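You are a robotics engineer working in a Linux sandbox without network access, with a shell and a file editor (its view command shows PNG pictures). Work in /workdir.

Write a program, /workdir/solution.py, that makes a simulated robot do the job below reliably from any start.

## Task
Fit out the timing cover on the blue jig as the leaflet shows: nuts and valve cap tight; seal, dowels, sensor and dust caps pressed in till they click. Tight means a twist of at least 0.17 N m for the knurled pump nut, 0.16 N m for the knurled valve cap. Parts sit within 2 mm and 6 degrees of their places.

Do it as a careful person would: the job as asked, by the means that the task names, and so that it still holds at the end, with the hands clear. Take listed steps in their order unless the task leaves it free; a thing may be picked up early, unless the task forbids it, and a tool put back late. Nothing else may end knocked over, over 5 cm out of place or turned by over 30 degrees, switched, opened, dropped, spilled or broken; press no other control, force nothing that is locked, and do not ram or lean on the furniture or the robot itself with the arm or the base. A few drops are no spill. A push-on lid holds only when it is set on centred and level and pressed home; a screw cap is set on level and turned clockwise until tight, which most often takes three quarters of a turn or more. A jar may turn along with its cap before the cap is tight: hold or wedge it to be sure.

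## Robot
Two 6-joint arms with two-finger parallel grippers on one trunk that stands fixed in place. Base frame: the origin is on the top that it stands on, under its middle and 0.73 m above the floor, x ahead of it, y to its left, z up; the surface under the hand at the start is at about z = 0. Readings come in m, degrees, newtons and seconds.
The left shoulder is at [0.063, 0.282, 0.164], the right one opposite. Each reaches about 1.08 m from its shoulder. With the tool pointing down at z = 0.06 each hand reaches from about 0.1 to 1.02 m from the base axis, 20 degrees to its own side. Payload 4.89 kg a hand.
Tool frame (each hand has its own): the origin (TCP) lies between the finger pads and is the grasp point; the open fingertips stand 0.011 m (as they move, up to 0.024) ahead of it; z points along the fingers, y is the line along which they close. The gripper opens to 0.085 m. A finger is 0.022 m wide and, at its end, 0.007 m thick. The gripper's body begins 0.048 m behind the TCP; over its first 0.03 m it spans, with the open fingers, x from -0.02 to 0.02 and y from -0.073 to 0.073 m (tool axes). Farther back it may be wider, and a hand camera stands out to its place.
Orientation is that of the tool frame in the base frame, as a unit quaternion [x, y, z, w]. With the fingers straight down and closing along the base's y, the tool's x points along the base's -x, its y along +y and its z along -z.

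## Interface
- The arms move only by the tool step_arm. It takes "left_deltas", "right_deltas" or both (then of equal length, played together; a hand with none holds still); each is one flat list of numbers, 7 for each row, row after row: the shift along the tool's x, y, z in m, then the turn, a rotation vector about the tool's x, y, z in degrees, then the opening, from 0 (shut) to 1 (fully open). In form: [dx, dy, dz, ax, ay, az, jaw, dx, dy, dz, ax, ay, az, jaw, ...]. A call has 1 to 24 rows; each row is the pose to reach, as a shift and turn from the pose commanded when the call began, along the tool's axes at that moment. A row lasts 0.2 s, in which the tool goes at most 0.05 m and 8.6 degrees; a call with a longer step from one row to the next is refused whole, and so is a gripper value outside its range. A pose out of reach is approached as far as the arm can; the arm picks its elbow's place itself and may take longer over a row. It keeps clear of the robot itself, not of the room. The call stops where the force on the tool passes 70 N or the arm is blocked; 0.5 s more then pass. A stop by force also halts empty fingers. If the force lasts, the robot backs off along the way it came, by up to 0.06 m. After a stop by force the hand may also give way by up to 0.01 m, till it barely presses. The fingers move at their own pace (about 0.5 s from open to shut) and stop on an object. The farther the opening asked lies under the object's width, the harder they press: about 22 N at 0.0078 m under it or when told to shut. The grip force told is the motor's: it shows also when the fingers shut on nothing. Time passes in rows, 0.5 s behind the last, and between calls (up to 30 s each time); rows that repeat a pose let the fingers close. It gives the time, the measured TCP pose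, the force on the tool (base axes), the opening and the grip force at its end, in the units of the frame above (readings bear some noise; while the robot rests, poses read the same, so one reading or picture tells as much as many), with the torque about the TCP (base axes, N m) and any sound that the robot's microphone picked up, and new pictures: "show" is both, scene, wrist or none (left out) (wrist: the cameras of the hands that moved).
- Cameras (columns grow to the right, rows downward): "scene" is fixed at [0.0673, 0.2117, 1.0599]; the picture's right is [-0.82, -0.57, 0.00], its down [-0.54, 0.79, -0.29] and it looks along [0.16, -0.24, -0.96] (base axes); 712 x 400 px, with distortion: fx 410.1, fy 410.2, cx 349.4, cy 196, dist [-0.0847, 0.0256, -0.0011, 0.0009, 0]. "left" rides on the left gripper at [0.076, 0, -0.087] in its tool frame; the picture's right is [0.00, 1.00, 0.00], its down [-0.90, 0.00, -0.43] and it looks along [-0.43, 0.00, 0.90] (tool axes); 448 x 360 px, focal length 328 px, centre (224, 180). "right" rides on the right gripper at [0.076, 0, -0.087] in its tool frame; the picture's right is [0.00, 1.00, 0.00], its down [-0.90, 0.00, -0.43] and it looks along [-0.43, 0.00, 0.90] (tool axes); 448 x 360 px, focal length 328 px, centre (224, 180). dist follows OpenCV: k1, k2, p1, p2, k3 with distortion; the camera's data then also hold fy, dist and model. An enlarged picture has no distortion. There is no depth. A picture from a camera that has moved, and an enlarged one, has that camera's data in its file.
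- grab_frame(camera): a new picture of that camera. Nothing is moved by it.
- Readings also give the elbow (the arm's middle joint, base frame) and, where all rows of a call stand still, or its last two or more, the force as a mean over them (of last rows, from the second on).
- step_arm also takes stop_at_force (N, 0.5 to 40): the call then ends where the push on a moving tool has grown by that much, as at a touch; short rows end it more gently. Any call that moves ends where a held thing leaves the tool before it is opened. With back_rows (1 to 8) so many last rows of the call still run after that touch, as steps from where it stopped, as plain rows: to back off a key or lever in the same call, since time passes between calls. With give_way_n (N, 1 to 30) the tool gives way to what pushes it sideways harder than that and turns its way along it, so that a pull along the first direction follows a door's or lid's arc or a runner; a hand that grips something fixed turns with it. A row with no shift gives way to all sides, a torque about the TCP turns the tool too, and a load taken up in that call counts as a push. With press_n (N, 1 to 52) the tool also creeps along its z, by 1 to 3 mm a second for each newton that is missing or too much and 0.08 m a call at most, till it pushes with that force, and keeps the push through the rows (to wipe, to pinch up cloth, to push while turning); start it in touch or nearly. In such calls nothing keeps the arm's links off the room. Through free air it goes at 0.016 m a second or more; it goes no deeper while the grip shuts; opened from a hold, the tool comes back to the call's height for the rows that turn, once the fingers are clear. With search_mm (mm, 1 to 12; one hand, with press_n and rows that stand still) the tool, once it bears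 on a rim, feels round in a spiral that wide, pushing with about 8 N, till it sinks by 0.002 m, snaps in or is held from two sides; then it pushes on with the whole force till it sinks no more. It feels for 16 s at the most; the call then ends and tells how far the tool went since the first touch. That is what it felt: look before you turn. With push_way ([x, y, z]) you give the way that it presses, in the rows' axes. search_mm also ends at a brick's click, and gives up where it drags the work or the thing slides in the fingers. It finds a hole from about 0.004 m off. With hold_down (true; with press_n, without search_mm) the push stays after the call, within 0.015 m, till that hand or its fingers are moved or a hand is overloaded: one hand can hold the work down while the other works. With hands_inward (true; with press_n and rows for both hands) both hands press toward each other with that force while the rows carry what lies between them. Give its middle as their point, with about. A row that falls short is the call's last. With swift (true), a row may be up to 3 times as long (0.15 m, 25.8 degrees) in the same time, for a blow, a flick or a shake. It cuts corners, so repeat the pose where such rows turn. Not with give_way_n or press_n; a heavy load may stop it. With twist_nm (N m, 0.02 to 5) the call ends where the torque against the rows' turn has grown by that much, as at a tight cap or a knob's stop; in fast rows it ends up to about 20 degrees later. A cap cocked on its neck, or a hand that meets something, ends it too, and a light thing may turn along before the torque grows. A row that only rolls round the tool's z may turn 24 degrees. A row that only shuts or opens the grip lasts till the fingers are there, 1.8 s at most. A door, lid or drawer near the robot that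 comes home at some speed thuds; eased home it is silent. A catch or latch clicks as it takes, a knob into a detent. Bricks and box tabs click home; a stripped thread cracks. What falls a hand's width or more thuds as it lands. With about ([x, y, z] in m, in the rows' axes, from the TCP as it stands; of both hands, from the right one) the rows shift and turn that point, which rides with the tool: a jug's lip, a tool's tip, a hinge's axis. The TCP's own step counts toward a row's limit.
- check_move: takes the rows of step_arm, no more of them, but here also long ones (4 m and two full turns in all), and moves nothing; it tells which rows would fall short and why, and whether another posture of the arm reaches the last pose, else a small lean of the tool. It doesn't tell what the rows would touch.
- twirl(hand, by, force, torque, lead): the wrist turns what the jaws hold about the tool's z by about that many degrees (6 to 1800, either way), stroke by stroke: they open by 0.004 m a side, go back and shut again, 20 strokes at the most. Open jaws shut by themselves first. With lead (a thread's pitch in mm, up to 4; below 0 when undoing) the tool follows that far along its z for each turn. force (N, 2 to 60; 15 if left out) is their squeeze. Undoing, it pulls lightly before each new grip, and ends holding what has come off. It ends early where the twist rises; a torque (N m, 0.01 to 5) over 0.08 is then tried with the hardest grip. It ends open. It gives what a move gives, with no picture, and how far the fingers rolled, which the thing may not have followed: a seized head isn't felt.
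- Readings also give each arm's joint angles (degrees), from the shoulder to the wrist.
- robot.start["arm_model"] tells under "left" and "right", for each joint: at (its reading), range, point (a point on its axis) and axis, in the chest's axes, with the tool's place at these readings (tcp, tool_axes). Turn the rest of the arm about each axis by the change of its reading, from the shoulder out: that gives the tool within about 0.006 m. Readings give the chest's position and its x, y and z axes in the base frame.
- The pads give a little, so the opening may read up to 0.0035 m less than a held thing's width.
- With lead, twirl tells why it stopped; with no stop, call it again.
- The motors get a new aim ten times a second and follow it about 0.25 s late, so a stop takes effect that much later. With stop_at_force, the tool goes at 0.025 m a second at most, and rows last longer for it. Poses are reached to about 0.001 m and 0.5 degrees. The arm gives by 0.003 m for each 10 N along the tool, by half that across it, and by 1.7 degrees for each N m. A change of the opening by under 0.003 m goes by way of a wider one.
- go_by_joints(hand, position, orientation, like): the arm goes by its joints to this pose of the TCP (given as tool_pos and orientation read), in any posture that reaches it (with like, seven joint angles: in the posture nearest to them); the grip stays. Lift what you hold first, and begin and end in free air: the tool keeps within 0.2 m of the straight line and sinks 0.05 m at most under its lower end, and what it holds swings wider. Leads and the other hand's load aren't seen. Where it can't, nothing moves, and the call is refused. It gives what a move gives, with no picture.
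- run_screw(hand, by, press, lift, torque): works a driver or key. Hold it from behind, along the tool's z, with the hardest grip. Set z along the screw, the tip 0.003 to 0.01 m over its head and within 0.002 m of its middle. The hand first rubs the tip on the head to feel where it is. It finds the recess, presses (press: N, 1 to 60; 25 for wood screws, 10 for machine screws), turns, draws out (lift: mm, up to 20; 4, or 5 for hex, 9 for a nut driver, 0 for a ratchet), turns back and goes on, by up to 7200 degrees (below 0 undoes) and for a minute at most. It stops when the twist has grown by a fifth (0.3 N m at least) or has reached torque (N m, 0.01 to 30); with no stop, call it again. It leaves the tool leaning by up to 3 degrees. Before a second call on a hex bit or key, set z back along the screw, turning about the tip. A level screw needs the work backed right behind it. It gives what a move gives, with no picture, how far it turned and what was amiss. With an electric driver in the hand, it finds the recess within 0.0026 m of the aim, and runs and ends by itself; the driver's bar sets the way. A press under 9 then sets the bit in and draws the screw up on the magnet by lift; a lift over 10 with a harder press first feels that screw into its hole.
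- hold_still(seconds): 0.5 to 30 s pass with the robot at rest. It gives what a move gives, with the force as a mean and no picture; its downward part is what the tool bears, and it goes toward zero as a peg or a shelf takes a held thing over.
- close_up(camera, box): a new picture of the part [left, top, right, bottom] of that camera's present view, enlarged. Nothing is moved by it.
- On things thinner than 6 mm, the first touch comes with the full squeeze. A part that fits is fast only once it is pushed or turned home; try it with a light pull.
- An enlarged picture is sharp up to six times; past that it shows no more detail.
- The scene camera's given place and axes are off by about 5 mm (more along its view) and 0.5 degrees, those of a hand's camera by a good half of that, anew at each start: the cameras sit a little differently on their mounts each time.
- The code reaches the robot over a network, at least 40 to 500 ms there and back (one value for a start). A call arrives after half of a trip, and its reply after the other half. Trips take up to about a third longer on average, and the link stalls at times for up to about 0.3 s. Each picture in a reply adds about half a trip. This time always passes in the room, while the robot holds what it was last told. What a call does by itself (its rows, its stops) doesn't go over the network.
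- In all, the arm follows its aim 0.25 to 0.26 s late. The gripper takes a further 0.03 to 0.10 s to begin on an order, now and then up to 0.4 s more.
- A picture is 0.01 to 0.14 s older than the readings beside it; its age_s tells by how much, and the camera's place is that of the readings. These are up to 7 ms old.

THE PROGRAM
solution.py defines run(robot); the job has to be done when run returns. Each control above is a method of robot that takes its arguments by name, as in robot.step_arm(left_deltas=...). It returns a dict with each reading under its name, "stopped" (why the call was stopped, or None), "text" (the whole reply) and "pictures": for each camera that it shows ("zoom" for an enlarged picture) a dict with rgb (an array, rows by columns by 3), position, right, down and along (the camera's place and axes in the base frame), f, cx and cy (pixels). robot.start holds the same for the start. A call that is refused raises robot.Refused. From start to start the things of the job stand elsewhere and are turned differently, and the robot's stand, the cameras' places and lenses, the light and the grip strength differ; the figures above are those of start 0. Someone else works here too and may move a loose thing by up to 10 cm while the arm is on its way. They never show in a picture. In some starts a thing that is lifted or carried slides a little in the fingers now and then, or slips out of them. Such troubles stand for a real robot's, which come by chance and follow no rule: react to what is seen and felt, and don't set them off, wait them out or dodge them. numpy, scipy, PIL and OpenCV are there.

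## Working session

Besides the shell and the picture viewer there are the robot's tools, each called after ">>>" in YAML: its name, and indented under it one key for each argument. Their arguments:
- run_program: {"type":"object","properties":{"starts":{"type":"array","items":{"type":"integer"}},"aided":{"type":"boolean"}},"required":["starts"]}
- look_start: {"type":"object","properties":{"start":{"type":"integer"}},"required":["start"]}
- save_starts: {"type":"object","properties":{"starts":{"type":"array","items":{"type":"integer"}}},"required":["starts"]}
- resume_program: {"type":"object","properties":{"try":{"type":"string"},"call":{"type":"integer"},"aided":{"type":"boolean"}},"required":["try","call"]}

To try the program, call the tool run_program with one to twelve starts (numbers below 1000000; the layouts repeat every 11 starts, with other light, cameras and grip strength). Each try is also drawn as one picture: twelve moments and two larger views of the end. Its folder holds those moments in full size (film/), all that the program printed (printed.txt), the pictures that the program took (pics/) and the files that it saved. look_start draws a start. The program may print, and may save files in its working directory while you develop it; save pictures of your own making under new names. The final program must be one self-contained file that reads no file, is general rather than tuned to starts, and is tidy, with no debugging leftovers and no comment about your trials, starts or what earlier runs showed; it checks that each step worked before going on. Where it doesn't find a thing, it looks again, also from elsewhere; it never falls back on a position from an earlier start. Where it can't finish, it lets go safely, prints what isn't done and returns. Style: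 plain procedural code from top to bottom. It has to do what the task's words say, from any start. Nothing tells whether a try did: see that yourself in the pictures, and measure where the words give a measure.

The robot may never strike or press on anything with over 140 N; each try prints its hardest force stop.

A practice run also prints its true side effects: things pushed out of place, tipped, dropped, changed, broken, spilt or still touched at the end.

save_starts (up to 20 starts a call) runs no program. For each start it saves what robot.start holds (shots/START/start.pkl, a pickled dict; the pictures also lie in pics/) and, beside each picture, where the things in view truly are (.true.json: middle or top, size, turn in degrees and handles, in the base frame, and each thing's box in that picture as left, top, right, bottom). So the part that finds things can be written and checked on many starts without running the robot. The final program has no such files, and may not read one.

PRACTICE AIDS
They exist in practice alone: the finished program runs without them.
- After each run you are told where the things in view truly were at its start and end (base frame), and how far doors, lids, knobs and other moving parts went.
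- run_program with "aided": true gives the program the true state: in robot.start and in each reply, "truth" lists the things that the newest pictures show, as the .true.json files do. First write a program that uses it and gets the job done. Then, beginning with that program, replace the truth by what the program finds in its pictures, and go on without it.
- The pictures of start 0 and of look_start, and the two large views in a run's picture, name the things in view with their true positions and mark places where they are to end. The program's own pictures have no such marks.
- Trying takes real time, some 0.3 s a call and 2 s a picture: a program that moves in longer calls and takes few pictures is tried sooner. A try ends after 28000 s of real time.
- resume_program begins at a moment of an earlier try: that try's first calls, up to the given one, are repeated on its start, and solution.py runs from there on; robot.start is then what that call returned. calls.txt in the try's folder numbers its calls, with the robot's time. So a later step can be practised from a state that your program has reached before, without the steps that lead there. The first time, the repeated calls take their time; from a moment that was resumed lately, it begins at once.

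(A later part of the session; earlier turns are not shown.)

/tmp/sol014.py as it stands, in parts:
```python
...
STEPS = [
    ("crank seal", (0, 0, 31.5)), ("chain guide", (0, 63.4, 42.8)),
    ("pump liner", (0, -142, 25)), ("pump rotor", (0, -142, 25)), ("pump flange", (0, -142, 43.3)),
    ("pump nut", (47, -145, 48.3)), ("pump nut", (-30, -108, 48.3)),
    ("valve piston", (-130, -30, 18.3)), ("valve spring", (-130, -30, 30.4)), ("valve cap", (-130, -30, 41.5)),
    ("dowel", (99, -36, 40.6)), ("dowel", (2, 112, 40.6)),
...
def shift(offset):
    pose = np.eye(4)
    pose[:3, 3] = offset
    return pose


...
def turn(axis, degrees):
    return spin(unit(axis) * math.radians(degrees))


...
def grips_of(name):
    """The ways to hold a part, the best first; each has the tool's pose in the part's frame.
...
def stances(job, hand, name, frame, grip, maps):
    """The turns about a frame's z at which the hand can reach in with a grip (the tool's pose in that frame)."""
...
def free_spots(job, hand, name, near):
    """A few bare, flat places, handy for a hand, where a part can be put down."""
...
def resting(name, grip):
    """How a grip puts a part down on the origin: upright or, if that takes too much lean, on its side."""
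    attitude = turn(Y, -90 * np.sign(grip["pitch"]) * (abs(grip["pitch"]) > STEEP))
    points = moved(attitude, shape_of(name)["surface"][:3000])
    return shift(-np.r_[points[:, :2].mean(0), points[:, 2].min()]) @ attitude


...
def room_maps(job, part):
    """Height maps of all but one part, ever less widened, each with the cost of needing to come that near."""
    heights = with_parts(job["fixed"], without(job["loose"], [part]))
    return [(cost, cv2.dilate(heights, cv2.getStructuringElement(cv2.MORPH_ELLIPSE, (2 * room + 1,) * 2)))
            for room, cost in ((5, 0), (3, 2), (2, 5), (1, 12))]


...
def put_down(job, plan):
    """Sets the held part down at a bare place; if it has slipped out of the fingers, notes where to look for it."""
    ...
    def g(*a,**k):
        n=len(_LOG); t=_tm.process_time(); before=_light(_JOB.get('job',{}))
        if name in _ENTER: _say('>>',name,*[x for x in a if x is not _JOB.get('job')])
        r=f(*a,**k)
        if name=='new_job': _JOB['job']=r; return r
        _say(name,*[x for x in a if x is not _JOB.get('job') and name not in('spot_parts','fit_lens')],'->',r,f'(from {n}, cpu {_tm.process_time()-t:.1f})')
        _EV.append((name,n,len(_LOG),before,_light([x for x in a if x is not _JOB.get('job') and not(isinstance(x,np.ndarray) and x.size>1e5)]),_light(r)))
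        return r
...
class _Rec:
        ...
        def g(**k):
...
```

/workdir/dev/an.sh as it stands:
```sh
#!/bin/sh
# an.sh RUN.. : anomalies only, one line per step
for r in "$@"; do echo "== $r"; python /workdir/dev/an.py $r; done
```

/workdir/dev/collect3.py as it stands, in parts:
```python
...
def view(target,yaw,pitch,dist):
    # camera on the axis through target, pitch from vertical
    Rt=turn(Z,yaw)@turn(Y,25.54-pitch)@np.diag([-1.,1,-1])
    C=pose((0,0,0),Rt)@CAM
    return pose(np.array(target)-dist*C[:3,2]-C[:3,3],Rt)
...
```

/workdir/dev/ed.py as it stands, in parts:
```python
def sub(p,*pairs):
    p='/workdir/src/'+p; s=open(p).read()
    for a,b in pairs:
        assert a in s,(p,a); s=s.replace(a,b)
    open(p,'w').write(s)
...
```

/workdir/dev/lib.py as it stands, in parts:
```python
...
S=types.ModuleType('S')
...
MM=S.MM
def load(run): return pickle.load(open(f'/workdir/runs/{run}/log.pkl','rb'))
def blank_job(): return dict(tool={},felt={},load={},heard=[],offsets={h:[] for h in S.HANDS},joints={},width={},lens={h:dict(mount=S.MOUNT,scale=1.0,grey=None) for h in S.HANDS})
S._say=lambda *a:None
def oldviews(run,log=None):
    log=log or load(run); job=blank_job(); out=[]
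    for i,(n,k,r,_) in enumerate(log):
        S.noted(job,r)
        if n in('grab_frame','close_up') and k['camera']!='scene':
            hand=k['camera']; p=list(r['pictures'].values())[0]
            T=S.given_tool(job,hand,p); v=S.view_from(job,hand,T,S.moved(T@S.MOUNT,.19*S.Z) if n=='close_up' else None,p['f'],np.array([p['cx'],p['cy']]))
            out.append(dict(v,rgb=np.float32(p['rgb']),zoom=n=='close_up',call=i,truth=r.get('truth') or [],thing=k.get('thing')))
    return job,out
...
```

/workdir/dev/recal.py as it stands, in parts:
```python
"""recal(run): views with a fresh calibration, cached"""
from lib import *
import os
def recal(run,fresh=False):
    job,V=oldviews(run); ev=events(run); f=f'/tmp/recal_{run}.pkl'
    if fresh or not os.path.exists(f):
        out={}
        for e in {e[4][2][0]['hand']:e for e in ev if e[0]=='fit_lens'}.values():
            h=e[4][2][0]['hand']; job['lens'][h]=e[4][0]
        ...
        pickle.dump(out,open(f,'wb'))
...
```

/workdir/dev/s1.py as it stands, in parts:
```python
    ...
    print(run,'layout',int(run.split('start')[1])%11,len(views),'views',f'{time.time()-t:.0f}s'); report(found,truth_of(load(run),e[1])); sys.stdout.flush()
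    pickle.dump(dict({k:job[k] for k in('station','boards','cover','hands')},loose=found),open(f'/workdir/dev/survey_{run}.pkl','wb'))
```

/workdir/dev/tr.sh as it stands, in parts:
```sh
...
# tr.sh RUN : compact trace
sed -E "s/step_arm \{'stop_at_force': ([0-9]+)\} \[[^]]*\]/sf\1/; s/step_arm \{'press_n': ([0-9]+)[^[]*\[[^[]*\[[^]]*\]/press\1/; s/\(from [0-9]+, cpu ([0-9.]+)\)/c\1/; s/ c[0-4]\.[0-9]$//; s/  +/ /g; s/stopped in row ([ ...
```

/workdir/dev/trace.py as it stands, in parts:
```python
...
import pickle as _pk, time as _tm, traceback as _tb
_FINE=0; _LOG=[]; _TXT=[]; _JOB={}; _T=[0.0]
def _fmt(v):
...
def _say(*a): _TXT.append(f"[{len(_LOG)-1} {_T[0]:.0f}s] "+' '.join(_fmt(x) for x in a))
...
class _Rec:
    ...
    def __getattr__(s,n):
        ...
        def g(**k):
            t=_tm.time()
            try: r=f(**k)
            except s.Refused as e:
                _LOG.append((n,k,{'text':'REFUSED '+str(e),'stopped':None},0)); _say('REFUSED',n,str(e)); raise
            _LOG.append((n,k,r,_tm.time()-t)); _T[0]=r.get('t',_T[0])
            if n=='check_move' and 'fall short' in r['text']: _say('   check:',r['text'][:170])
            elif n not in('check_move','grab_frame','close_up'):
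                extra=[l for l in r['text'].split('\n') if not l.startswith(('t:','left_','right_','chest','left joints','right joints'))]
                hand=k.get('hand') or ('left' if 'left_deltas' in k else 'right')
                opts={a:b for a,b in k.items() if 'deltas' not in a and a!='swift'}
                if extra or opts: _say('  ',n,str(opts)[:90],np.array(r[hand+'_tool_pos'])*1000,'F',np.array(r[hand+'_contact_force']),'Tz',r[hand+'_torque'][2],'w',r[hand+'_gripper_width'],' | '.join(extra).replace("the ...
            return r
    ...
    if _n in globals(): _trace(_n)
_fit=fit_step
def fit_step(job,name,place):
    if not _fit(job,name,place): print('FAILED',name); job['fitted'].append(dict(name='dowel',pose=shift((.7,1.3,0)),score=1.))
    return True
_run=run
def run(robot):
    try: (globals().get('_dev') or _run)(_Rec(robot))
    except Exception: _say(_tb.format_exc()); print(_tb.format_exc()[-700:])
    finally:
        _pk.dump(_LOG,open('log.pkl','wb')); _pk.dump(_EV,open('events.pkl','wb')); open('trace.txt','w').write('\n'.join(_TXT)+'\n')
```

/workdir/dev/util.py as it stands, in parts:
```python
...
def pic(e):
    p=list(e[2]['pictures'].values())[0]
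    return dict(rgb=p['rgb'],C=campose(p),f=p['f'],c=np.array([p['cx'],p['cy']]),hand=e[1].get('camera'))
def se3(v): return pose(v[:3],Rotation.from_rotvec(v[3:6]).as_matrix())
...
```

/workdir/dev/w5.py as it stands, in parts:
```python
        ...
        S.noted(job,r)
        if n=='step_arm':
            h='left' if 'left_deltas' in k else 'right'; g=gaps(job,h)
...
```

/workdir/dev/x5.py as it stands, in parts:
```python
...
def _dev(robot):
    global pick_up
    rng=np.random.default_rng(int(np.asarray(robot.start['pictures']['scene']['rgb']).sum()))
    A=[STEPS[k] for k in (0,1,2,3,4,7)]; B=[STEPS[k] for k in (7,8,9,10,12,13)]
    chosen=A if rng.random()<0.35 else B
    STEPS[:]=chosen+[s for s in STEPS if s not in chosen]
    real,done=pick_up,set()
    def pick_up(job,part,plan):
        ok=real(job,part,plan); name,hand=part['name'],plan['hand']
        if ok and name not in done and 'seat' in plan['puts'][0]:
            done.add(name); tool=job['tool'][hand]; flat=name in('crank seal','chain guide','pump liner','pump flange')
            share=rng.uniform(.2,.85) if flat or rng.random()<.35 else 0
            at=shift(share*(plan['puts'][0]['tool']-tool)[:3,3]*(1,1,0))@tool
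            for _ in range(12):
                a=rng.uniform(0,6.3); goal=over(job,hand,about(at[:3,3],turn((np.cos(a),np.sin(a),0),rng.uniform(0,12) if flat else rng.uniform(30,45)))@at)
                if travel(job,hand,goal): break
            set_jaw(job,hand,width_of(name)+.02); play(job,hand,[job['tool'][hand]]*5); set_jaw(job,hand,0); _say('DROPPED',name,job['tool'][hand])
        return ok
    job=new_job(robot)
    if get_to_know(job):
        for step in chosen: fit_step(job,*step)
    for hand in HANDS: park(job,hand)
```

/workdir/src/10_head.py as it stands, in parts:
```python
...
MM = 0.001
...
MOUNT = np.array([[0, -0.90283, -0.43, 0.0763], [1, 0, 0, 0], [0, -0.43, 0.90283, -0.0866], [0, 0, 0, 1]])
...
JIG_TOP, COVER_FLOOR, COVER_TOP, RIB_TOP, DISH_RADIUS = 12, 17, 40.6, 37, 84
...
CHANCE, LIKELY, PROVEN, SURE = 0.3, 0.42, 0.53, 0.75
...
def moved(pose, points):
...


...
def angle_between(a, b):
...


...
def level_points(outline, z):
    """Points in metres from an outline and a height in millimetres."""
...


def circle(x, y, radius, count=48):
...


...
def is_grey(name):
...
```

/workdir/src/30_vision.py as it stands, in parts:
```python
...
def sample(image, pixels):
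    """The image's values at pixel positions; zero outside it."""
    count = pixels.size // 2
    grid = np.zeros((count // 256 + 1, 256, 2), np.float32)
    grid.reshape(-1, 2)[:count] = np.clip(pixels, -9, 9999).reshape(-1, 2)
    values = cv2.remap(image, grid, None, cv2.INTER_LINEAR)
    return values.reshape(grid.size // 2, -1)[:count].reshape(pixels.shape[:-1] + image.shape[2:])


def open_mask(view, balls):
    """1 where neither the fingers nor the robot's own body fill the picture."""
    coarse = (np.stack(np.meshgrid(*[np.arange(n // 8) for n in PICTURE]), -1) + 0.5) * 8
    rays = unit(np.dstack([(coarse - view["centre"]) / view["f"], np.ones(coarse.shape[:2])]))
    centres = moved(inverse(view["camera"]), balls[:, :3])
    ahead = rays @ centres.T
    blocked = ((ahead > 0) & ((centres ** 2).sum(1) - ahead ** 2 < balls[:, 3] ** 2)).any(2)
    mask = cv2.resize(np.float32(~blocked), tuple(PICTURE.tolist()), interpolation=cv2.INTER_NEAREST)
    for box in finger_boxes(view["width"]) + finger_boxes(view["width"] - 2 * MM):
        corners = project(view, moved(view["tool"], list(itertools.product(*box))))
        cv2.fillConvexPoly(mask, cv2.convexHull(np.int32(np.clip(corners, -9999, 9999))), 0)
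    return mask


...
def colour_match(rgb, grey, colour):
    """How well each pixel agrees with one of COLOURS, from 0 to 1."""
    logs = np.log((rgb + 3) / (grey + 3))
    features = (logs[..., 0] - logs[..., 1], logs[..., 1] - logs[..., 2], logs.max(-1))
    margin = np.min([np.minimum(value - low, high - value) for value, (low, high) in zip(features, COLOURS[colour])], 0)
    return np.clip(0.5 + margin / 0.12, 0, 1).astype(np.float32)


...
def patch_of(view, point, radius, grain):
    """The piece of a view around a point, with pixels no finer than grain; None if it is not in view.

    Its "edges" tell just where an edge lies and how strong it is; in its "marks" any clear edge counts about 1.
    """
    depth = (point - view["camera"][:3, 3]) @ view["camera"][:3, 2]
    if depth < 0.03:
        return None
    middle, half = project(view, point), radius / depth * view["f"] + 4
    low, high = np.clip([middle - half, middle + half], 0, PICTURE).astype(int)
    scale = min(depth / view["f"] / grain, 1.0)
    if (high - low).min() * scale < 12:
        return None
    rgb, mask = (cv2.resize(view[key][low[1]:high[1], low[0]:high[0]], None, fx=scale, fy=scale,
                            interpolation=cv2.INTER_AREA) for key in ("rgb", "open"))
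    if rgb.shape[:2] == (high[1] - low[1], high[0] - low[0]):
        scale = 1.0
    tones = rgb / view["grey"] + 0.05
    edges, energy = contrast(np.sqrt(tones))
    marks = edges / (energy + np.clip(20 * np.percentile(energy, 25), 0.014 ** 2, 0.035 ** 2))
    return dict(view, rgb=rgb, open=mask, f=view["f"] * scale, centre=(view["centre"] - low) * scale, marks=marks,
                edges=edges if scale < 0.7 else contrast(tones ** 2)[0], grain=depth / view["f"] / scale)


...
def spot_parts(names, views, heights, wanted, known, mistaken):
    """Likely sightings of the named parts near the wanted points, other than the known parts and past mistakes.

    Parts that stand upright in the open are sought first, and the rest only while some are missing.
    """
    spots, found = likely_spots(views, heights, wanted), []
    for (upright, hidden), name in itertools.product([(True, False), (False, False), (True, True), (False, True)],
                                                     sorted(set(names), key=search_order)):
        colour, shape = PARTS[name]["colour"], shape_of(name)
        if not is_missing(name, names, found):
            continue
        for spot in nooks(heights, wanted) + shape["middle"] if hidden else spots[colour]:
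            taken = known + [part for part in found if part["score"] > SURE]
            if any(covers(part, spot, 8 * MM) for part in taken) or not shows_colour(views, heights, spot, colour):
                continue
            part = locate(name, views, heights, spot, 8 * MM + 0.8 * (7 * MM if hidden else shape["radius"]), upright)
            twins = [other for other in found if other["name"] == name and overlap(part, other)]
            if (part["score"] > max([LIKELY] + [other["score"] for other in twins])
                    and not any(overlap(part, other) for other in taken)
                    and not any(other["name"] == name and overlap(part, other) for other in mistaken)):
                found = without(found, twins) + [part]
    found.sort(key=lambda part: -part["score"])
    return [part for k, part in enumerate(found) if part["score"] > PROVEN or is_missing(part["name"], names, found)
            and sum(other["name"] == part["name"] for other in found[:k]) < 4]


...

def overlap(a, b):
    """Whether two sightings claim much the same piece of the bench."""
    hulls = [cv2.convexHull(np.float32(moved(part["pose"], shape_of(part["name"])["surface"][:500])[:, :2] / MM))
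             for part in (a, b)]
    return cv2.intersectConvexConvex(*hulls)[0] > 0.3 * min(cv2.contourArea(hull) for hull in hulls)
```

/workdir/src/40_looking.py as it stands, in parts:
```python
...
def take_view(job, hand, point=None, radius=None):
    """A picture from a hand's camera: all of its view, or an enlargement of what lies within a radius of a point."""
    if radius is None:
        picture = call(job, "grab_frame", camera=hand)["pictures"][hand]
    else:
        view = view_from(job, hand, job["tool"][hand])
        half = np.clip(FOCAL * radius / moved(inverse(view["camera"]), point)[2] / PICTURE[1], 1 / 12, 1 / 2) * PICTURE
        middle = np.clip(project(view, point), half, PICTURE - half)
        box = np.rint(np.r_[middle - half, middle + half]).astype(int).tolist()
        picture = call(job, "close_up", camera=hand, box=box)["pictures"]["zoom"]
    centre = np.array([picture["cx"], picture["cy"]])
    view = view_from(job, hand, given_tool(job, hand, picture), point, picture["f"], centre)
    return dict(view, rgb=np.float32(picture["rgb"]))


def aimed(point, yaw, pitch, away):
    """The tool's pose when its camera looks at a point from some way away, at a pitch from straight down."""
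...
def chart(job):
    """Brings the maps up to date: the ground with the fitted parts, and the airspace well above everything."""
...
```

>>> run_program:
  starts: [99,100,101,103,104,105,107,108,109]
  aided: true

```text
start 99: the simulator could not run this start; take another

start 100: the simulator could not run this start; take another

start 101: the simulator could not run this start; take another

start 103: the simulator could not run this start; take another

start 104: the program ran to its end; ended at 2976 s after 1577 calls; force stops 0; side effects: none; picture: runs/015_start104/film.png
truly, at the start (base frame, m): pump liner middle [0.47, -0.29, 0.021], turned 96.0 degrees; pump rotor middle [0.331, -0.53, 0.028], turned 180.0 degrees; pump flange middle [0.184, -0.515, 0.02], turned -174.0 degrees; chain guide middle [0.186, 0.009, 0.019], turned -104.0 degrees; valve piston middle [0.371, -0.413, 0.036], turned 83.0 degrees; valve spring middle [0.298, -0.466, 0.029], turned -26.0 degrees; crank seal middle [0.388, 0.33, 0.015], turned 4.0 degrees; crank sensor middle [0.161, -0.071, 0.022], turned 46.0 degrees; knurled valve cap middle [0.487, -0.174, 0.025], turned -174.0 degrees; blued dowel middle [0.556, 0.14, 0.013], turned -163.0 degrees; blued dowel middle [0.154, 0.078, 0.013], turned -153.0 degrees; dust cap middle [0.298, 0.313, 0.011], turned -111.0 degrees; knurled pump nut middle [0.266, -0.548, 0.013], turned -59.0 degrees; knurled pump nut middle [0.497, -0.505, 0.013], turned 43.0 degrees; nylon finger pad middle [0.398, -0.69, 0.026], turned 90.0 degrees; centring ring middle [0.323, -0.685, 0.021], turned 90.0 degrees
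truly, at the end (base frame, m): pump liner middle [0.47, -0.29, 0.021], turned 96.0 degrees; chain guide middle [0.186, 0.009, 0.019], turned -104.0 degrees; crank seal middle [0.388, 0.33, 0.015], turned 4.0 degrees; crank sensor middle [0.457, -0.071, 0.063], turned 175.0 degrees; knurled valve cap middle [0.219, -0.123, 0.054], turned 52.0 degrees; blued dowel middle [0.626, 0.065, 0.009], turned -151.0 degrees; blued dowel middle [0.448, -0.129, 0.053], turned -149.0 degrees; dust cap middle [0.401, -0.169, 0.053], turned -136.0 degrees; red air coupling middle [0.253, -0.77, 0.022], turned 90.0 degrees; part sensor middle [0.253, -0.725, 0.019], turned 90.0 degrees; blue air coupling middle [0.253, -0.68, 0.022], turned 90.0 degrees; centring ring middle [0.323, -0.685, 0.021], turned 90.0 degrees; nylon finger pad middle [0.398, -0.76, 0.026], turned 90.0 degrees; parts board middle [0.338, -0.725, 0.008], turned -90.0 degrees; nylon finger pad middle [0.398, -0.69, 0.026], turned 90.0 degrees; gripper body middle [0.228, -0.98, 0.032], turned -90.0 degrees
FAILED valve piston
FAILED valve spring

start 105: the simulator could not run this start; take another

start 107: the simulator could not run this start; take another

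start 108: the program ran to its end; ended at 2277 s after 1162 calls; force stops 0; side effects: none; picture: runs/015_start108/film.png
truly, at the start (base frame, m): pump liner middle [0.457, -0.047, 0.021], turned 23.0 degrees; pump rotor middle [0.236, -0.264, 0.022], turned -46.0 degrees; pump flange middle [0.413, -0.183, 0.024], turned 78.0 degrees; chain guide middle [0.464, 0.274, 0.02], turned 137.0 degrees; valve piston middle [0.227, 0.052, 0.038], turned 125.0 degrees; valve spring middle [0.288, -0.197, 0.029], turned 151.0 degrees; crank seal middle [0.443, 0.45, 0.03], turned 25.0 degrees; blued dowel middle [0.331, 0.502, 0.013], turned -58.0 degrees; blued dowel middle [0.107, 0.085, 0.013], turned 137.0 degrees; dust cap middle [0.093, 0.143, 0.011], turned -45.0 degrees; dust cap middle [0.134, -0.041, 0.011], turned 150.0 degrees; knurled pump nut middle [0.209, -0.007, 0.025], turned 102.0 degrees; knurled pump nut middle [0.438, -0.358, 0.013], turned 29.0 degrees; leaflet middle [0.637, 0.09, 0.133], turned -90.0 degrees; parts board middle [0.35, 0.394, 0.008], turned -92.0 degrees
truly, at the end (base frame, m): pump liner middle [0.457, -0.047, 0.021], turned 23.0 degrees; pump rotor middle [0.236, -0.264, 0.022], turned -46.0 degrees; pump flange middle [0.413, -0.183, 0.024], turned 78.0 degrees; chain guide middle [0.464, 0.274, 0.02], turned 137.0 degrees; crank seal middle [0.443, 0.45, 0.03], turned 25.0 degrees; crank sensor middle [0.427, 0.16, 0.038], turned 116.0 degrees; knurled valve cap middle [0.219, 0.077, 0.054], turned 176.0 degrees; blued dowel middle [0.448, 0.071, 0.053], turned -126.0 degrees; blued dowel middle [0.238, 0.101, 0.053], turned 139.0 degrees; dust cap middle [0.401, 0.031, 0.053], turned -28.0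 degrees; dust cap middle [0.323, -0.16, 0.011], turned -73.0 degrees; knurled pump nut middle [0.209, -0.007, 0.025], turned 102.0 degrees; knurled pump nut middle [0.438, -0.358, 0.013], turned 29.0 degrees; gripper body middle [0.228, -0.78, 0.032], turned -90.0 degrees; nylon finger pad middle [0.398, -0.56, 0.026], turned 90.0 degrees; leaflet middle [0.587, -0.78, 0.133], turned -90.0 degrees
FAILED crank sensor

start 109: the simulator could not run this start; take another
```

```bash
cd /workdir; ls -la --time-style=full-iso runs/014_start63 runs/015_start99 runs/015_start109 runs/015_start105 runs/015_start108 | cut -c1-120; df -h /workdir /tmp | cat; free -g; du -sh runs dev shots 2>/dev/null; dev/an.sh 015_start104 015_start108
```

```text
runs/014_start63:
total 144
drwxr-xr-x  4 agent agent   4096 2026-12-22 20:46:32.856826724 +0000 .
drwxr-xr-x 65 agent agent   4096 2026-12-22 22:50:21.976273179 +0000 ..
drwxr-xr-x  2 agent agent  20480 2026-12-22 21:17:46.732522659 +0000 .link
drwxr-xr-x  2 agent agent   4096 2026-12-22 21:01:45.386844789 +0000 pics
-rw-r--r--  1 agent agent      0 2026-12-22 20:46:32.854049113 +0000 printed.txt
-rw-r--r--  1 agent agent 108714 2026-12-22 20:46:32.182685947 +0000 solution.py

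runs/015_start105:
total 188
drwxr-xr-x  4 agent agent   4096 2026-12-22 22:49:59.704274180 +0000 .
drwxr-xr-x 65 agent agent   4096 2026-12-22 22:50:21.976273179 +0000 ..
drwxr-xr-x  2 agent agent  40960 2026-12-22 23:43:43.936129383 +0000 .link
drwxr-xr-x  2 agent agent  20480 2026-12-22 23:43:43.908129384 +0000 pics
-rw-r--r--  1 agent agent     20 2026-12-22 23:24:21.648181580 +0000 printed.txt
-rw-r--r--  1 agent agent 112194 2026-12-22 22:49:59.112165485 +0000 solution.py

runs/015_start108:
total 134288
drwxr-xr-x  4 agent agent      4096 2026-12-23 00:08:16.644063245 +0000 .
drwxr-xr-x 65 agent agent      4096 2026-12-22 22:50:21.976273179 +0000 ..
-rw-r--r--  1 agent agent     26008 1970-01-01 00:00:00.000000000 +0000 calls.txt
-rw-r--r--  1 agent agent    772338 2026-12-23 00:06:52.544067022 +0000 events.pkl
drwxr-xr-x  2 agent agent      4096 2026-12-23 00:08:16.304063261 +0000 film
-rw-r--r--  1 agent agent   1339037 1970-01-01 00:00:00.000000000 +0000 film.png
-rw-r--r--  1 agent agent 135178353 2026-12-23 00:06:52.516067023 +0000 log.pkl
drwxr-xr-x  2 agent agent     20480 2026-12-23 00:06:18.792068538 +0000 pics
-rw-r--r--  1 agent agent        20 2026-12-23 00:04:01.508074703 +0000 printed.txt
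-rw-r--r--  1 agent agent    112194 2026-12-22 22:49:58.529922186 +0000 solution.py
-rw-r--r--  1 agent agent     36770 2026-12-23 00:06:52.548067022 +0000 trace.txt

runs/015_start109:
total 200
drwxr-xr-x  4 agent agent   4096 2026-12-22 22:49:36.328275229 +0000 .
drwxr-xr-x 65 agent agent   4096 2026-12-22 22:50:21.976273179 +0000 ..
drwxr-xr-x  2 agent agent  53248 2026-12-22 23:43:43.908129384 +0000 .link
drwxr-xr-x  2 agent agent  20480 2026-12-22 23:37:36.519223931 +0000 pics
-rw-r--r--  1 agent agent      0 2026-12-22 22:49:36.319288906 +0000 printed.txt
-rw-r--r--  1 agent agent 112194 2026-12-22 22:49:35.774642974 +0000 solution.py

runs/015_start99:
total 204
drwxr-xr-x  4 agent agent   4096 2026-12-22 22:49:36.832275207 +0000 .
drwxr-xr-x 65 agent agent   4096 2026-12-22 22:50:21.976273179 +0000 ..
drwxr-xr-x  2 agent agent  61440 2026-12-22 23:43:43.916129384 +0000 .link
drwxr-xr-x  2 agent agent  20480 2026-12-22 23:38:13.493424324 +0000 pics
-rw-r--r--  1 agent agent      0 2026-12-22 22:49:36.820275207 +0000 printed.txt
-rw-r--r--  1 agent agent 112194 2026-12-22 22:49:36.290196208 +0000 solution.py
Filesystem      Size  Used Avail Use% Mounted on
/dev/vda        252G  6.4G   75G   8% /
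/dev/vda        252G  6.4G   75G   8% /
               total        used        free      shared  buff/cache   available
Mem:               3           0           3           0           0           3
Swap:              0           0           0
4.4G	runs
496M	dev
51M	shots
== 015_start104
survey spot15 | PISTON@115 top-4.3 installFAIL@148 i0.59T163 NOPLAN inspNone spot4 inspNone*2 spot7 i0.83T100 benchR-75c65 put inspNone spot2 i0.77T100 benchR-75c65 put i0.77T100 benchR75c64 put i0.72T100 benchR-75c64 put i0.76T100 benchR-75c65 put i0.76T100 benchR75c64 put i0.71T100 benchR-75c64 put i0.80T100 benchR75c65 put i0.71T100 benchR-75c64 put i0.74T100 benchR-75c65 put i0.77T100 benchR75c64 put i0.69T100 benchR-75c64 put i0.81T100 benchR75c65 put fit_stepFAIL@524 | SPRING@524 top-3.7 installFAIL@552 inspNone spot14 i0.64T89 benchR45c40 put . top-4.8 installFAIL@686 inspNone spot1 spot5 spot13 spot14 inspNone fit_stepFAIL@898 | CAP@898 screw_homeFAIL@919 top-3.0 installFAIL@926 inspNone spot13 i0.62T50 . | DOWEL@1070 thud@1088 top-3.6 installFAIL@1103 inspNone . S | SENSOR@1144 top-4.1 installFAIL@1177 inspNone spot10 i0.70T98 benchR-90c74 pick_upFAIL@1288 inspNone spot1 spot2 spot9 i0.69T98 benchR-105c74 put i0.73T97 benchL-45c41 put . | CAP@1498 thud@1514 top-4.7 installFAIL@1529 inspNone planL-15c30 . S
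== 015_start108
survey spot15 | PISTON@117 benchL0c2 <the held thing left the tool>@138 put spot5 top-3.8 installFAIL@181 i0.61T166 NOPLAN inspNone spot4 inspNone spot10 inspNone i0.85T100 benchR-75c65 put i0.93T100 benchR-45c41 <the held thing left the tool>@310 pick_upFAIL@312 i0.77T100 benchR-45c42 put . | SPRING@360 <the held thing left the tool>@375 top-3.9 installFAIL@390 inspNone spot14 i0.64T87 benchR-45c45 put . | CAP@530 screw_homeFAIL@551 top-3.8 installFAIL@558 inspNone spot13 . | DOWEL@695 top-4.1 installFAIL@729 inspNone . S | SENSOR@765 inspNone spot2 planL-30c31 top-4.9 installFAIL@816 inspNone spot1 spot4 i0.53T151 NOPLAN spot1 spot5 spot11 inspNone spot10 fit_stepFAIL@1089 | CAP@1089 top-3.1 installFAIL@1121 inspNone .
```

```bash
cd /workdir && awk -F'[][ ]' '($2>=230 && $2<=330) || ($2>=1270 && $2<=1300)' runs/015_start104/trace.txt | grep -E "inspect|'stop_at_force': 2|touch|pick_up.*False|DROPP" | sed "s/step_arm //; s/'stop_at_force'/saf/" | cut -c1-170; cd dev; cat > p2.py <<'EOF'
"""where can a lying part be stood up"""
from recal import *
import resource
job,V,ev=recal('015_start104'); e=[e for e in ev if e[0]=='plans_for' and e[1]>300][0]; job=dict(e[3],ground=job['ground']); part=e[4][0]; job['loose']=[p for p in job['loose'] if p['name']!=part['name']]; job['refused']=[]; S.chart(job)
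name='valve piston'; maps=S.room_maps(job,None); grip=next(g for g in S.grips_of(name) if g['pitch']==-75)
for spot in S.free_spots(job,'right',name,part['pose'][:3,3]):
    for pitch in (45,-45):
        print(np.int32(spot*1000),pitch,[sum(len(S.stances(job,'right',name,S.shift(spot),S.resting(name,grip)@S.turn(S.Z,half)@g['tool'],maps)) for half in (0,180)) for g in S.grips_of(name) if g['pitch']==pitch][:24])
EOF
python p2.py
```

```text
[246 373s] inspect <valve piston 0.73 [384.0, -398.0, 22.3] T100.0> -> <valve piston 0.83 [383.4, -396.1, 22.5] T100.0> (from 239, cpu 1.5)
[256 401s]    {saf: 4} [420.5, -392.4, 69.8] F [0.4, 0.4, 0.4] Tz 0.0100 w 0.0082 stopped in row 9 (right hand): touch
[259 407s]    {saf: 4} [460.3, -552.2, 54.5] F [-0.1, 0.6, -0.3] Tz 0.0100 w 0.0079 stopped in row 13 (right hand): touch
[262 412s]    {saf: 4} [538.7, -569.1, 54.5] F [0.9, 0.5, 0.5] Tz 0.0000 w 0.0079 stopped in row 12 (right hand): touch
[263 413s]    {saf: 2} [538.6, -569.1, 54.2] F [0.2, -0.5, 0.5] Tz 0.0100 w 0.0079 stopped in row 2 (right hand): touch
[271 422s] inspect <valve piston 1.00 [525.0, -577.1, 32.4] T100.0> -> None (from 266, cpu 1.3)
[284 441s] inspect <valve piston 0.70 [550.2, -557.9, 7.5] T100.0> -> <valve piston 0.77 [552.3, -561.4, 7.5] T100.0> (from 279, cpu 1.2)
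[295 469s]    {saf: 2} [540.8, -572.4, 29.0] F [0.3, 0.0, 0.5] Tz 0.0200 w 0.0083 stopped in row 15 (right hand): touch
[303 480s] inspect <valve piston 1.00 [525.3, -578.0, 7.4] T100.0> -> <valve piston 0.77 [526.0, -578.3, 7.5] T100.0> (from 298, cpu 1.3)
[314 514s]    {saf: 2} [540.0, -572.5, 29.1] F [0.5, 0.0, 0.4] Tz 0.0000 w 0.0084 stopped in row 15 (right hand): touch
[325 529s] inspect <valve piston 1.00 [525.4, -578.0, 7.6] T100.0> -> <valve piston 0.72 [526.3, -577.7, 7.5] T100.0> (from 317, cpu 2.3)
[1281 2368s] inspect <crank sensor 0.61 [155.6, -114.5, 11.8] T97.4> -> <crank sensor 0.70 [155.6, -114.8, 11.0] T98.3> (from 1270, cpu 3.4)
[1286 2387s]    {saf: 4} [153.6, -124.1, 30.1] F [0.2, -0.6, 0.4] Tz 0.0300 w 0.0252 stopped in row 13 (right hand): touch
[1288 2393s] pick_up <crank sensor 0.70 [155.6, -114.8, 11.0] T98.3> <plan right pitch-90 grip25.8 cost74.8 put0.9 dropNone strokeNone> -> False (from 1285, cpu 0.1)
[1294 2399s] inspect <crank sensor 0.70 [155.6, -114.8, 11.0] T98.3> -> None (from 1289, cpu 1.3)
[ 500 -579    0] 45 [0, 0, 0, 0, 0, 0, 0, 0, 0, 0, 0, 0, 0, 0, 0, 0, 0, 0, 0, 0, 0, 0, 0, 0]
[ 500 -579    0] -45 [0, 0, 0, 0, 0, 0, 0, 0, 0, 0, 0, 0, 0, 0, 0, 0, 0, 0, 0, 0, 0, 0, 0, 0]
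[ 420 -579    0] 45 [0, 0, 0, 0, 0, 0, 0, 0, 0, 0, 0, 0, 0, 0, 0, 0, 0, 0, 0, 0, 0, 0, 0, 0]
[ 420 -579    0] -45 [0, 0, 0, 0, 0, 0, 0, 0, 0, 0, 0, 0, 0, 0, 0, 0, 0, 0, 0, 0, 0, 0, 0, 0]
[ 420 -439   14] 45 [0, 0, 0, 0, 0, 0, 0, 0, 0, 0, 0, 0, 0, 0, 0, 0, 0, 0, 0, 0, 0, 0, 0, 0]
[ 420 -439   14] -45 [0, 0, 0, 0, 0, 0, 0, 0, 0, 14, 0, 0, 14, 0, 0, 0, 0, 0, 0, 0, 0, 0, 0, 0]
```

```bash
cd /workdir && cat > /tmp/e.py <<'EOF'
import sys; sys.path.insert(0,'/workdir/dev')
from ed import *
sub('30_vision.py',('cv2.remap(image, grid,','cv2.remap(np.asarray(image, np.float32), grid,'),
('cv2.resize(np.float32(~blocked),','cv2.resize(np.uint8(~blocked),'),
('cv2.resize(view[key][low[1]:high[1], low[0]:high[0]], None,','cv2.resize(np.float32(view[key][low[1]:high[1], low[0]:high[0]]), None,'),
('np.log((rgb + 3) / (grey + 3))','np.log((np.float32(rgb) + 3) / (grey + 3))'))
sub('40_looking.py',('rgb=np.float32(picture["rgb"]))','rgb=np.asarray(picture["rgb"]))'))
s=open('/workdir/dev/trace.py').read()
s=s.replace("_FINE=0; _LOG=[];","""class _Stream:
    def __init__(s): s.n=0; s.f=None
    def __len__(s): return s.n
    def append(s,x):
        s.f=s.f or open('log.pkl','wb'); _pk.dump(x,s.f); s.f.flush(); s.n+=1
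_FINE=0; _LOG=_Stream();""")
s=s.replace("_pk.dump(_LOG,open('log.pkl','wb')); _pk.dump(_EV,open('events.pkl','wb')); open('trace.txt','w').write('\\n'.join(_TXT)+'\\n')","_save()")
s=s.replace("_fit=fit_step\n","""def _save():
    import resource; _say('maxrss',resource.getrusage(0).ru_maxrss//1024,'cpu',round(_tm.process_time()))
    _pk.dump(_EV,open('events.pkl','wb')); open('trace.txt','w').write('\\n'.join(_TXT)+'\\n')
_fit=fit_step
""").replace("    return True\n_run","    _save(); return True\n_run")
s=s.replace("            t=_tm.time()\n","            t=_tm.time()\n            if _T[0]>globals().get('_LIMIT',3200): raise RuntimeError('time limit')\n")
open('/workdir/dev/trace.py','w').write(s)
s=open('/workdir/dev/lib.py').read()
s=s.replace("def load(run): return pickle.load(open(f'/workdir/runs/{run}/log.pkl','rb'))","""def load(run):
    f=open(f'/workdir/runs/{run}/log.pkl','rb'); out=[]
    while f.peek(1): out.append(pickle.load(f))
    return out[0] if isinstance(out[0],list) else out""").replace("rgb=np.float32(p['rgb'])","rgb=p['rgb']")
open('/workdir/dev/lib.py','w').write(s)
s=open('/workdir/dev/x5.py').read()
s=s.replace("""    A=[STEPS[k] for k in (0,1,2,3,4,7)]; B=[STEPS[k] for k in (7,8,9,10,12,13)]
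    chosen=A if rng.random()<0.35 else B
""","""    groups=[(0,),(1,),(2,),(3,),(4,),(10,11),(12,),(13,14)]
    chosen=[STEPS[k] for k in (7,)+sum((groups[g] for g in sorted(rng.choice(8,4,replace=False))),())]
""").replace("_say('DROPPED',name,job['tool'][hand])","_say('DROPPED',name,job['tool'][hand]); put_down(job,plan); return False")+"_LIMIT=1900\n"
open('/workdir/dev/x5.py','w').write(s)
EOF
python /tmp/e.py; ./build.sh; cd dev; python lint.py; python s1.py 013_start35; python m1.py; python -c "
from lib import *
print(load('014_start44')[0][2]['pictures']['left']['rgb'].dtype)"; cd ..; awk 'length>120{print FILENAME": "$0}' src/*.py; rm -rf runs/015_start{99,100,101,103,105,107,109}/.link runs/014_start63/.link
```

```text
2043 solution.py
undefined {'_say'}
unused {'run'}
shadow in edges_of {'run'}
shadow in joints_for {'run'}
long [248, 919, 1148, 1335, 1421, 1476, 1606, 1633, 1832]
013_start35 layout 2 35 views 41s
    ok 15 scores [0.67 0.67 0.79 0.8  0.81]
import 81 82 | shapes 135 150 | ground 157 203 | views 289 331 | boards 337 337 | spot 334 368 | CacheInfo(hits=6535, misses=1989, maxsize=1500, currsize=1500)
uint8
src/10_head.py:             skins.append([level_points(circle(x, y, r + lip, 24), z) for lip, z in ((1, top), (0, top), (0, 0), (1, 0))])
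src/30_vision.py:     return (CHANCE + (outline + 0.2 * creases) / expected + 0.6 * sheen) * min(0.4 + tinted, 1 if is_grey(name) else 1.15)
src/30_vision.py:     for grain, reach, slide in [(1.2, 3, 10)] * 3 + [(1.2, 2, 2)] * 2 + [(0.6, 3, 0), (0.6, 2, 0)] + [(0.3, 1.5, 0)] * 3:
src/40_looking.py:             apart = min([angle_between((tool @ MOUNT)[:3, 2], point - view["camera"][:3, 3]) for view in earlier] + [42])
src/40_looking.py:             tools = [aimed(moved(cover, level_points([(x, y)], COVER_TOP)[0]), yaw, pitch, 0.2) for yaw in range(0, 360, 15)]
src/40_looking.py:     proven = part["score"] > PROVEN and not any(other["name"] == name and overlap(part, other) for other in job["fitted"])
src/50_planning.py:         found = {azimuth: stance for azimuth, stance in found.items() if stance["stroke"] > 30 or part["fix"] != "screw"}
src/50_planning.py:         tools = [resting(name, grip) @ turn(Z, half) @ other["tool"] for other in grips_of(name) if other["pitch"] == pitch]
src/55_handling.py:     _say("hold", score, (middle_of(name, pose) - middle_of(name, held["pose"])) * 1000, np.degrees(rotation_of(pose @ inverse(held["pose"]))))
```

```bash
cd /workdir && cat > /tmp/e.py <<'EOF'
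import sys; sys.path.insert(0,'/workdir/dev')
from ed import *
sub('10_head.py',('''            skins.append([level_points(circle(x, y, r + lip, 24), z) for lip, z in ((1, top), (0, top), (0, 0), (1, 0))])
''','''            skins.append([level_points(circle(x, y, r + lip, 24), z)
                          for lip, z in ((1, top), (0, top), (0, 0), (1, 0))])
'''))
sub('30_vision.py',('''    return (CHANCE + (outline + 0.2 * creases) / expected + 0.6 * sheen) * min(0.4 + tinted, 1 if is_grey(name) else 1.15)
''','''    by_shape = CHANCE + (outline + 0.2 * creases) / expected + 0.6 * sheen
    return by_shape * min(0.4 + tinted, 1 if is_grey(name) else 1.15)
'''),('''    for grain, reach, slide in [(1.2, 3, 10)] * 3 + [(1.2, 2, 2)] * 2 + [(0.6, 3, 0), (0.6, 2, 0)] + [(0.3, 1.5, 0)] * 3:
''','''    rounds = [(1.2, 3, 10)] * 3 + [(1.2, 2, 2)] * 2 + [(0.6, 3, 0), (0.6, 2, 0)] + [(0.3, 1.5, 0)] * 3
    for grain, reach, slide in rounds:
'''))
sub('40_looking.py',('''            apart = min([angle_between((tool @ MOUNT)[:3, 2], point - view["camera"][:3, 3]) for view in earlier] + [42])
''','''            gaze = (tool @ MOUNT)[:3, 2]
            apart = min([angle_between(gaze, point - view["camera"][:3, 3]) for view in earlier] + [42])
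'''),('''            tools = [aimed(moved(cover, level_points([(x, y)], COVER_TOP)[0]), yaw, pitch, 0.2) for yaw in range(0, 360, 15)]
''','''            point = moved(cover, np.array([x, y, COVER_TOP]) * MM)
            tools = [aimed(point, yaw, pitch, 0.2) for yaw in range(0, 360, 15)]
'''),('''    proven = part["score"] > PROVEN and not any(other["name"] == name and overlap(part, other) for other in job["fitted"])
''','''    proven = part["score"] > PROVEN and not twins_of(part, job["fitted"])
'''))
sub('30_vision.py',('''            twins = [other for other in found if other["name"] == name and overlap(part, other)]
            if (part["score"] > max([LIKELY] + [other["score"] for other in twins])
                    and not any(overlap(part, other) for other in taken)
                    and not any(other["name"] == name and overlap(part, other) for other in mistaken)):
''','''            twins = twins_of(part, found)
            if (part["score"] > max([LIKELY] + [other["score"] for other in twins])
                    and not any(overlap(part, other) for other in taken) and not twins_of(part, mistaken)):
'''),('''def overlap(a, b):''','''def twins_of(part, others):
    return [other for other in others if other["name"] == part["name"] and overlap(part, other)]


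def overlap(a, b):'''))
sub('50_planning.py',('''        found = {azimuth: stance for azimuth, stance in found.items() if stance["stroke"] > 30 or part["fix"] != "screw"}
''','''        if part["fix"] == "screw":
            found = {azimuth: stance for azimuth, stance in found.items() if stance["stroke"] > 30}
'''),('''        tools = [resting(name, grip) @ turn(Z, half) @ other["tool"] for other in grips_of(name) if other["pitch"] == pitch]
''','''        lying = resting(name, grip) @ turn(Z, half)
        tools = [lying @ other["tool"] for other in grips_of(name) if other["pitch"] == pitch]
'''))
EOF
python /tmp/e.py; cat > build.sh <<'EOF'
#!/bin/sh
# build.sh [dev [extra.py]] : joins src into solution.py
cd /workdir
if [ "$1" = dev ]; then cat src/[0-9]*.py dev/trace.py $2 > solution.py; else cat src/[0-9]*.py | grep -v '^ *_say(' > solution.py; fi
python -c "import ast;ast.parse(open('solution.py').read())" && wc -l solution.py
EOF
./build.sh; cd dev; python lint.py;  python s1.py 013_start40; cd ..; ./build.sh dev dev/x5.py
```

```text
2049 solution.py
undefined set()
unused {'run'}
shadow in edges_of {'run'}
shadow in joints_for {'run'}
long []
013_start40 layout 7 34 views 29s
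    ok 15 scores [0.62 0.66 0.71 0.74 0.78]
2152 solution.py
```

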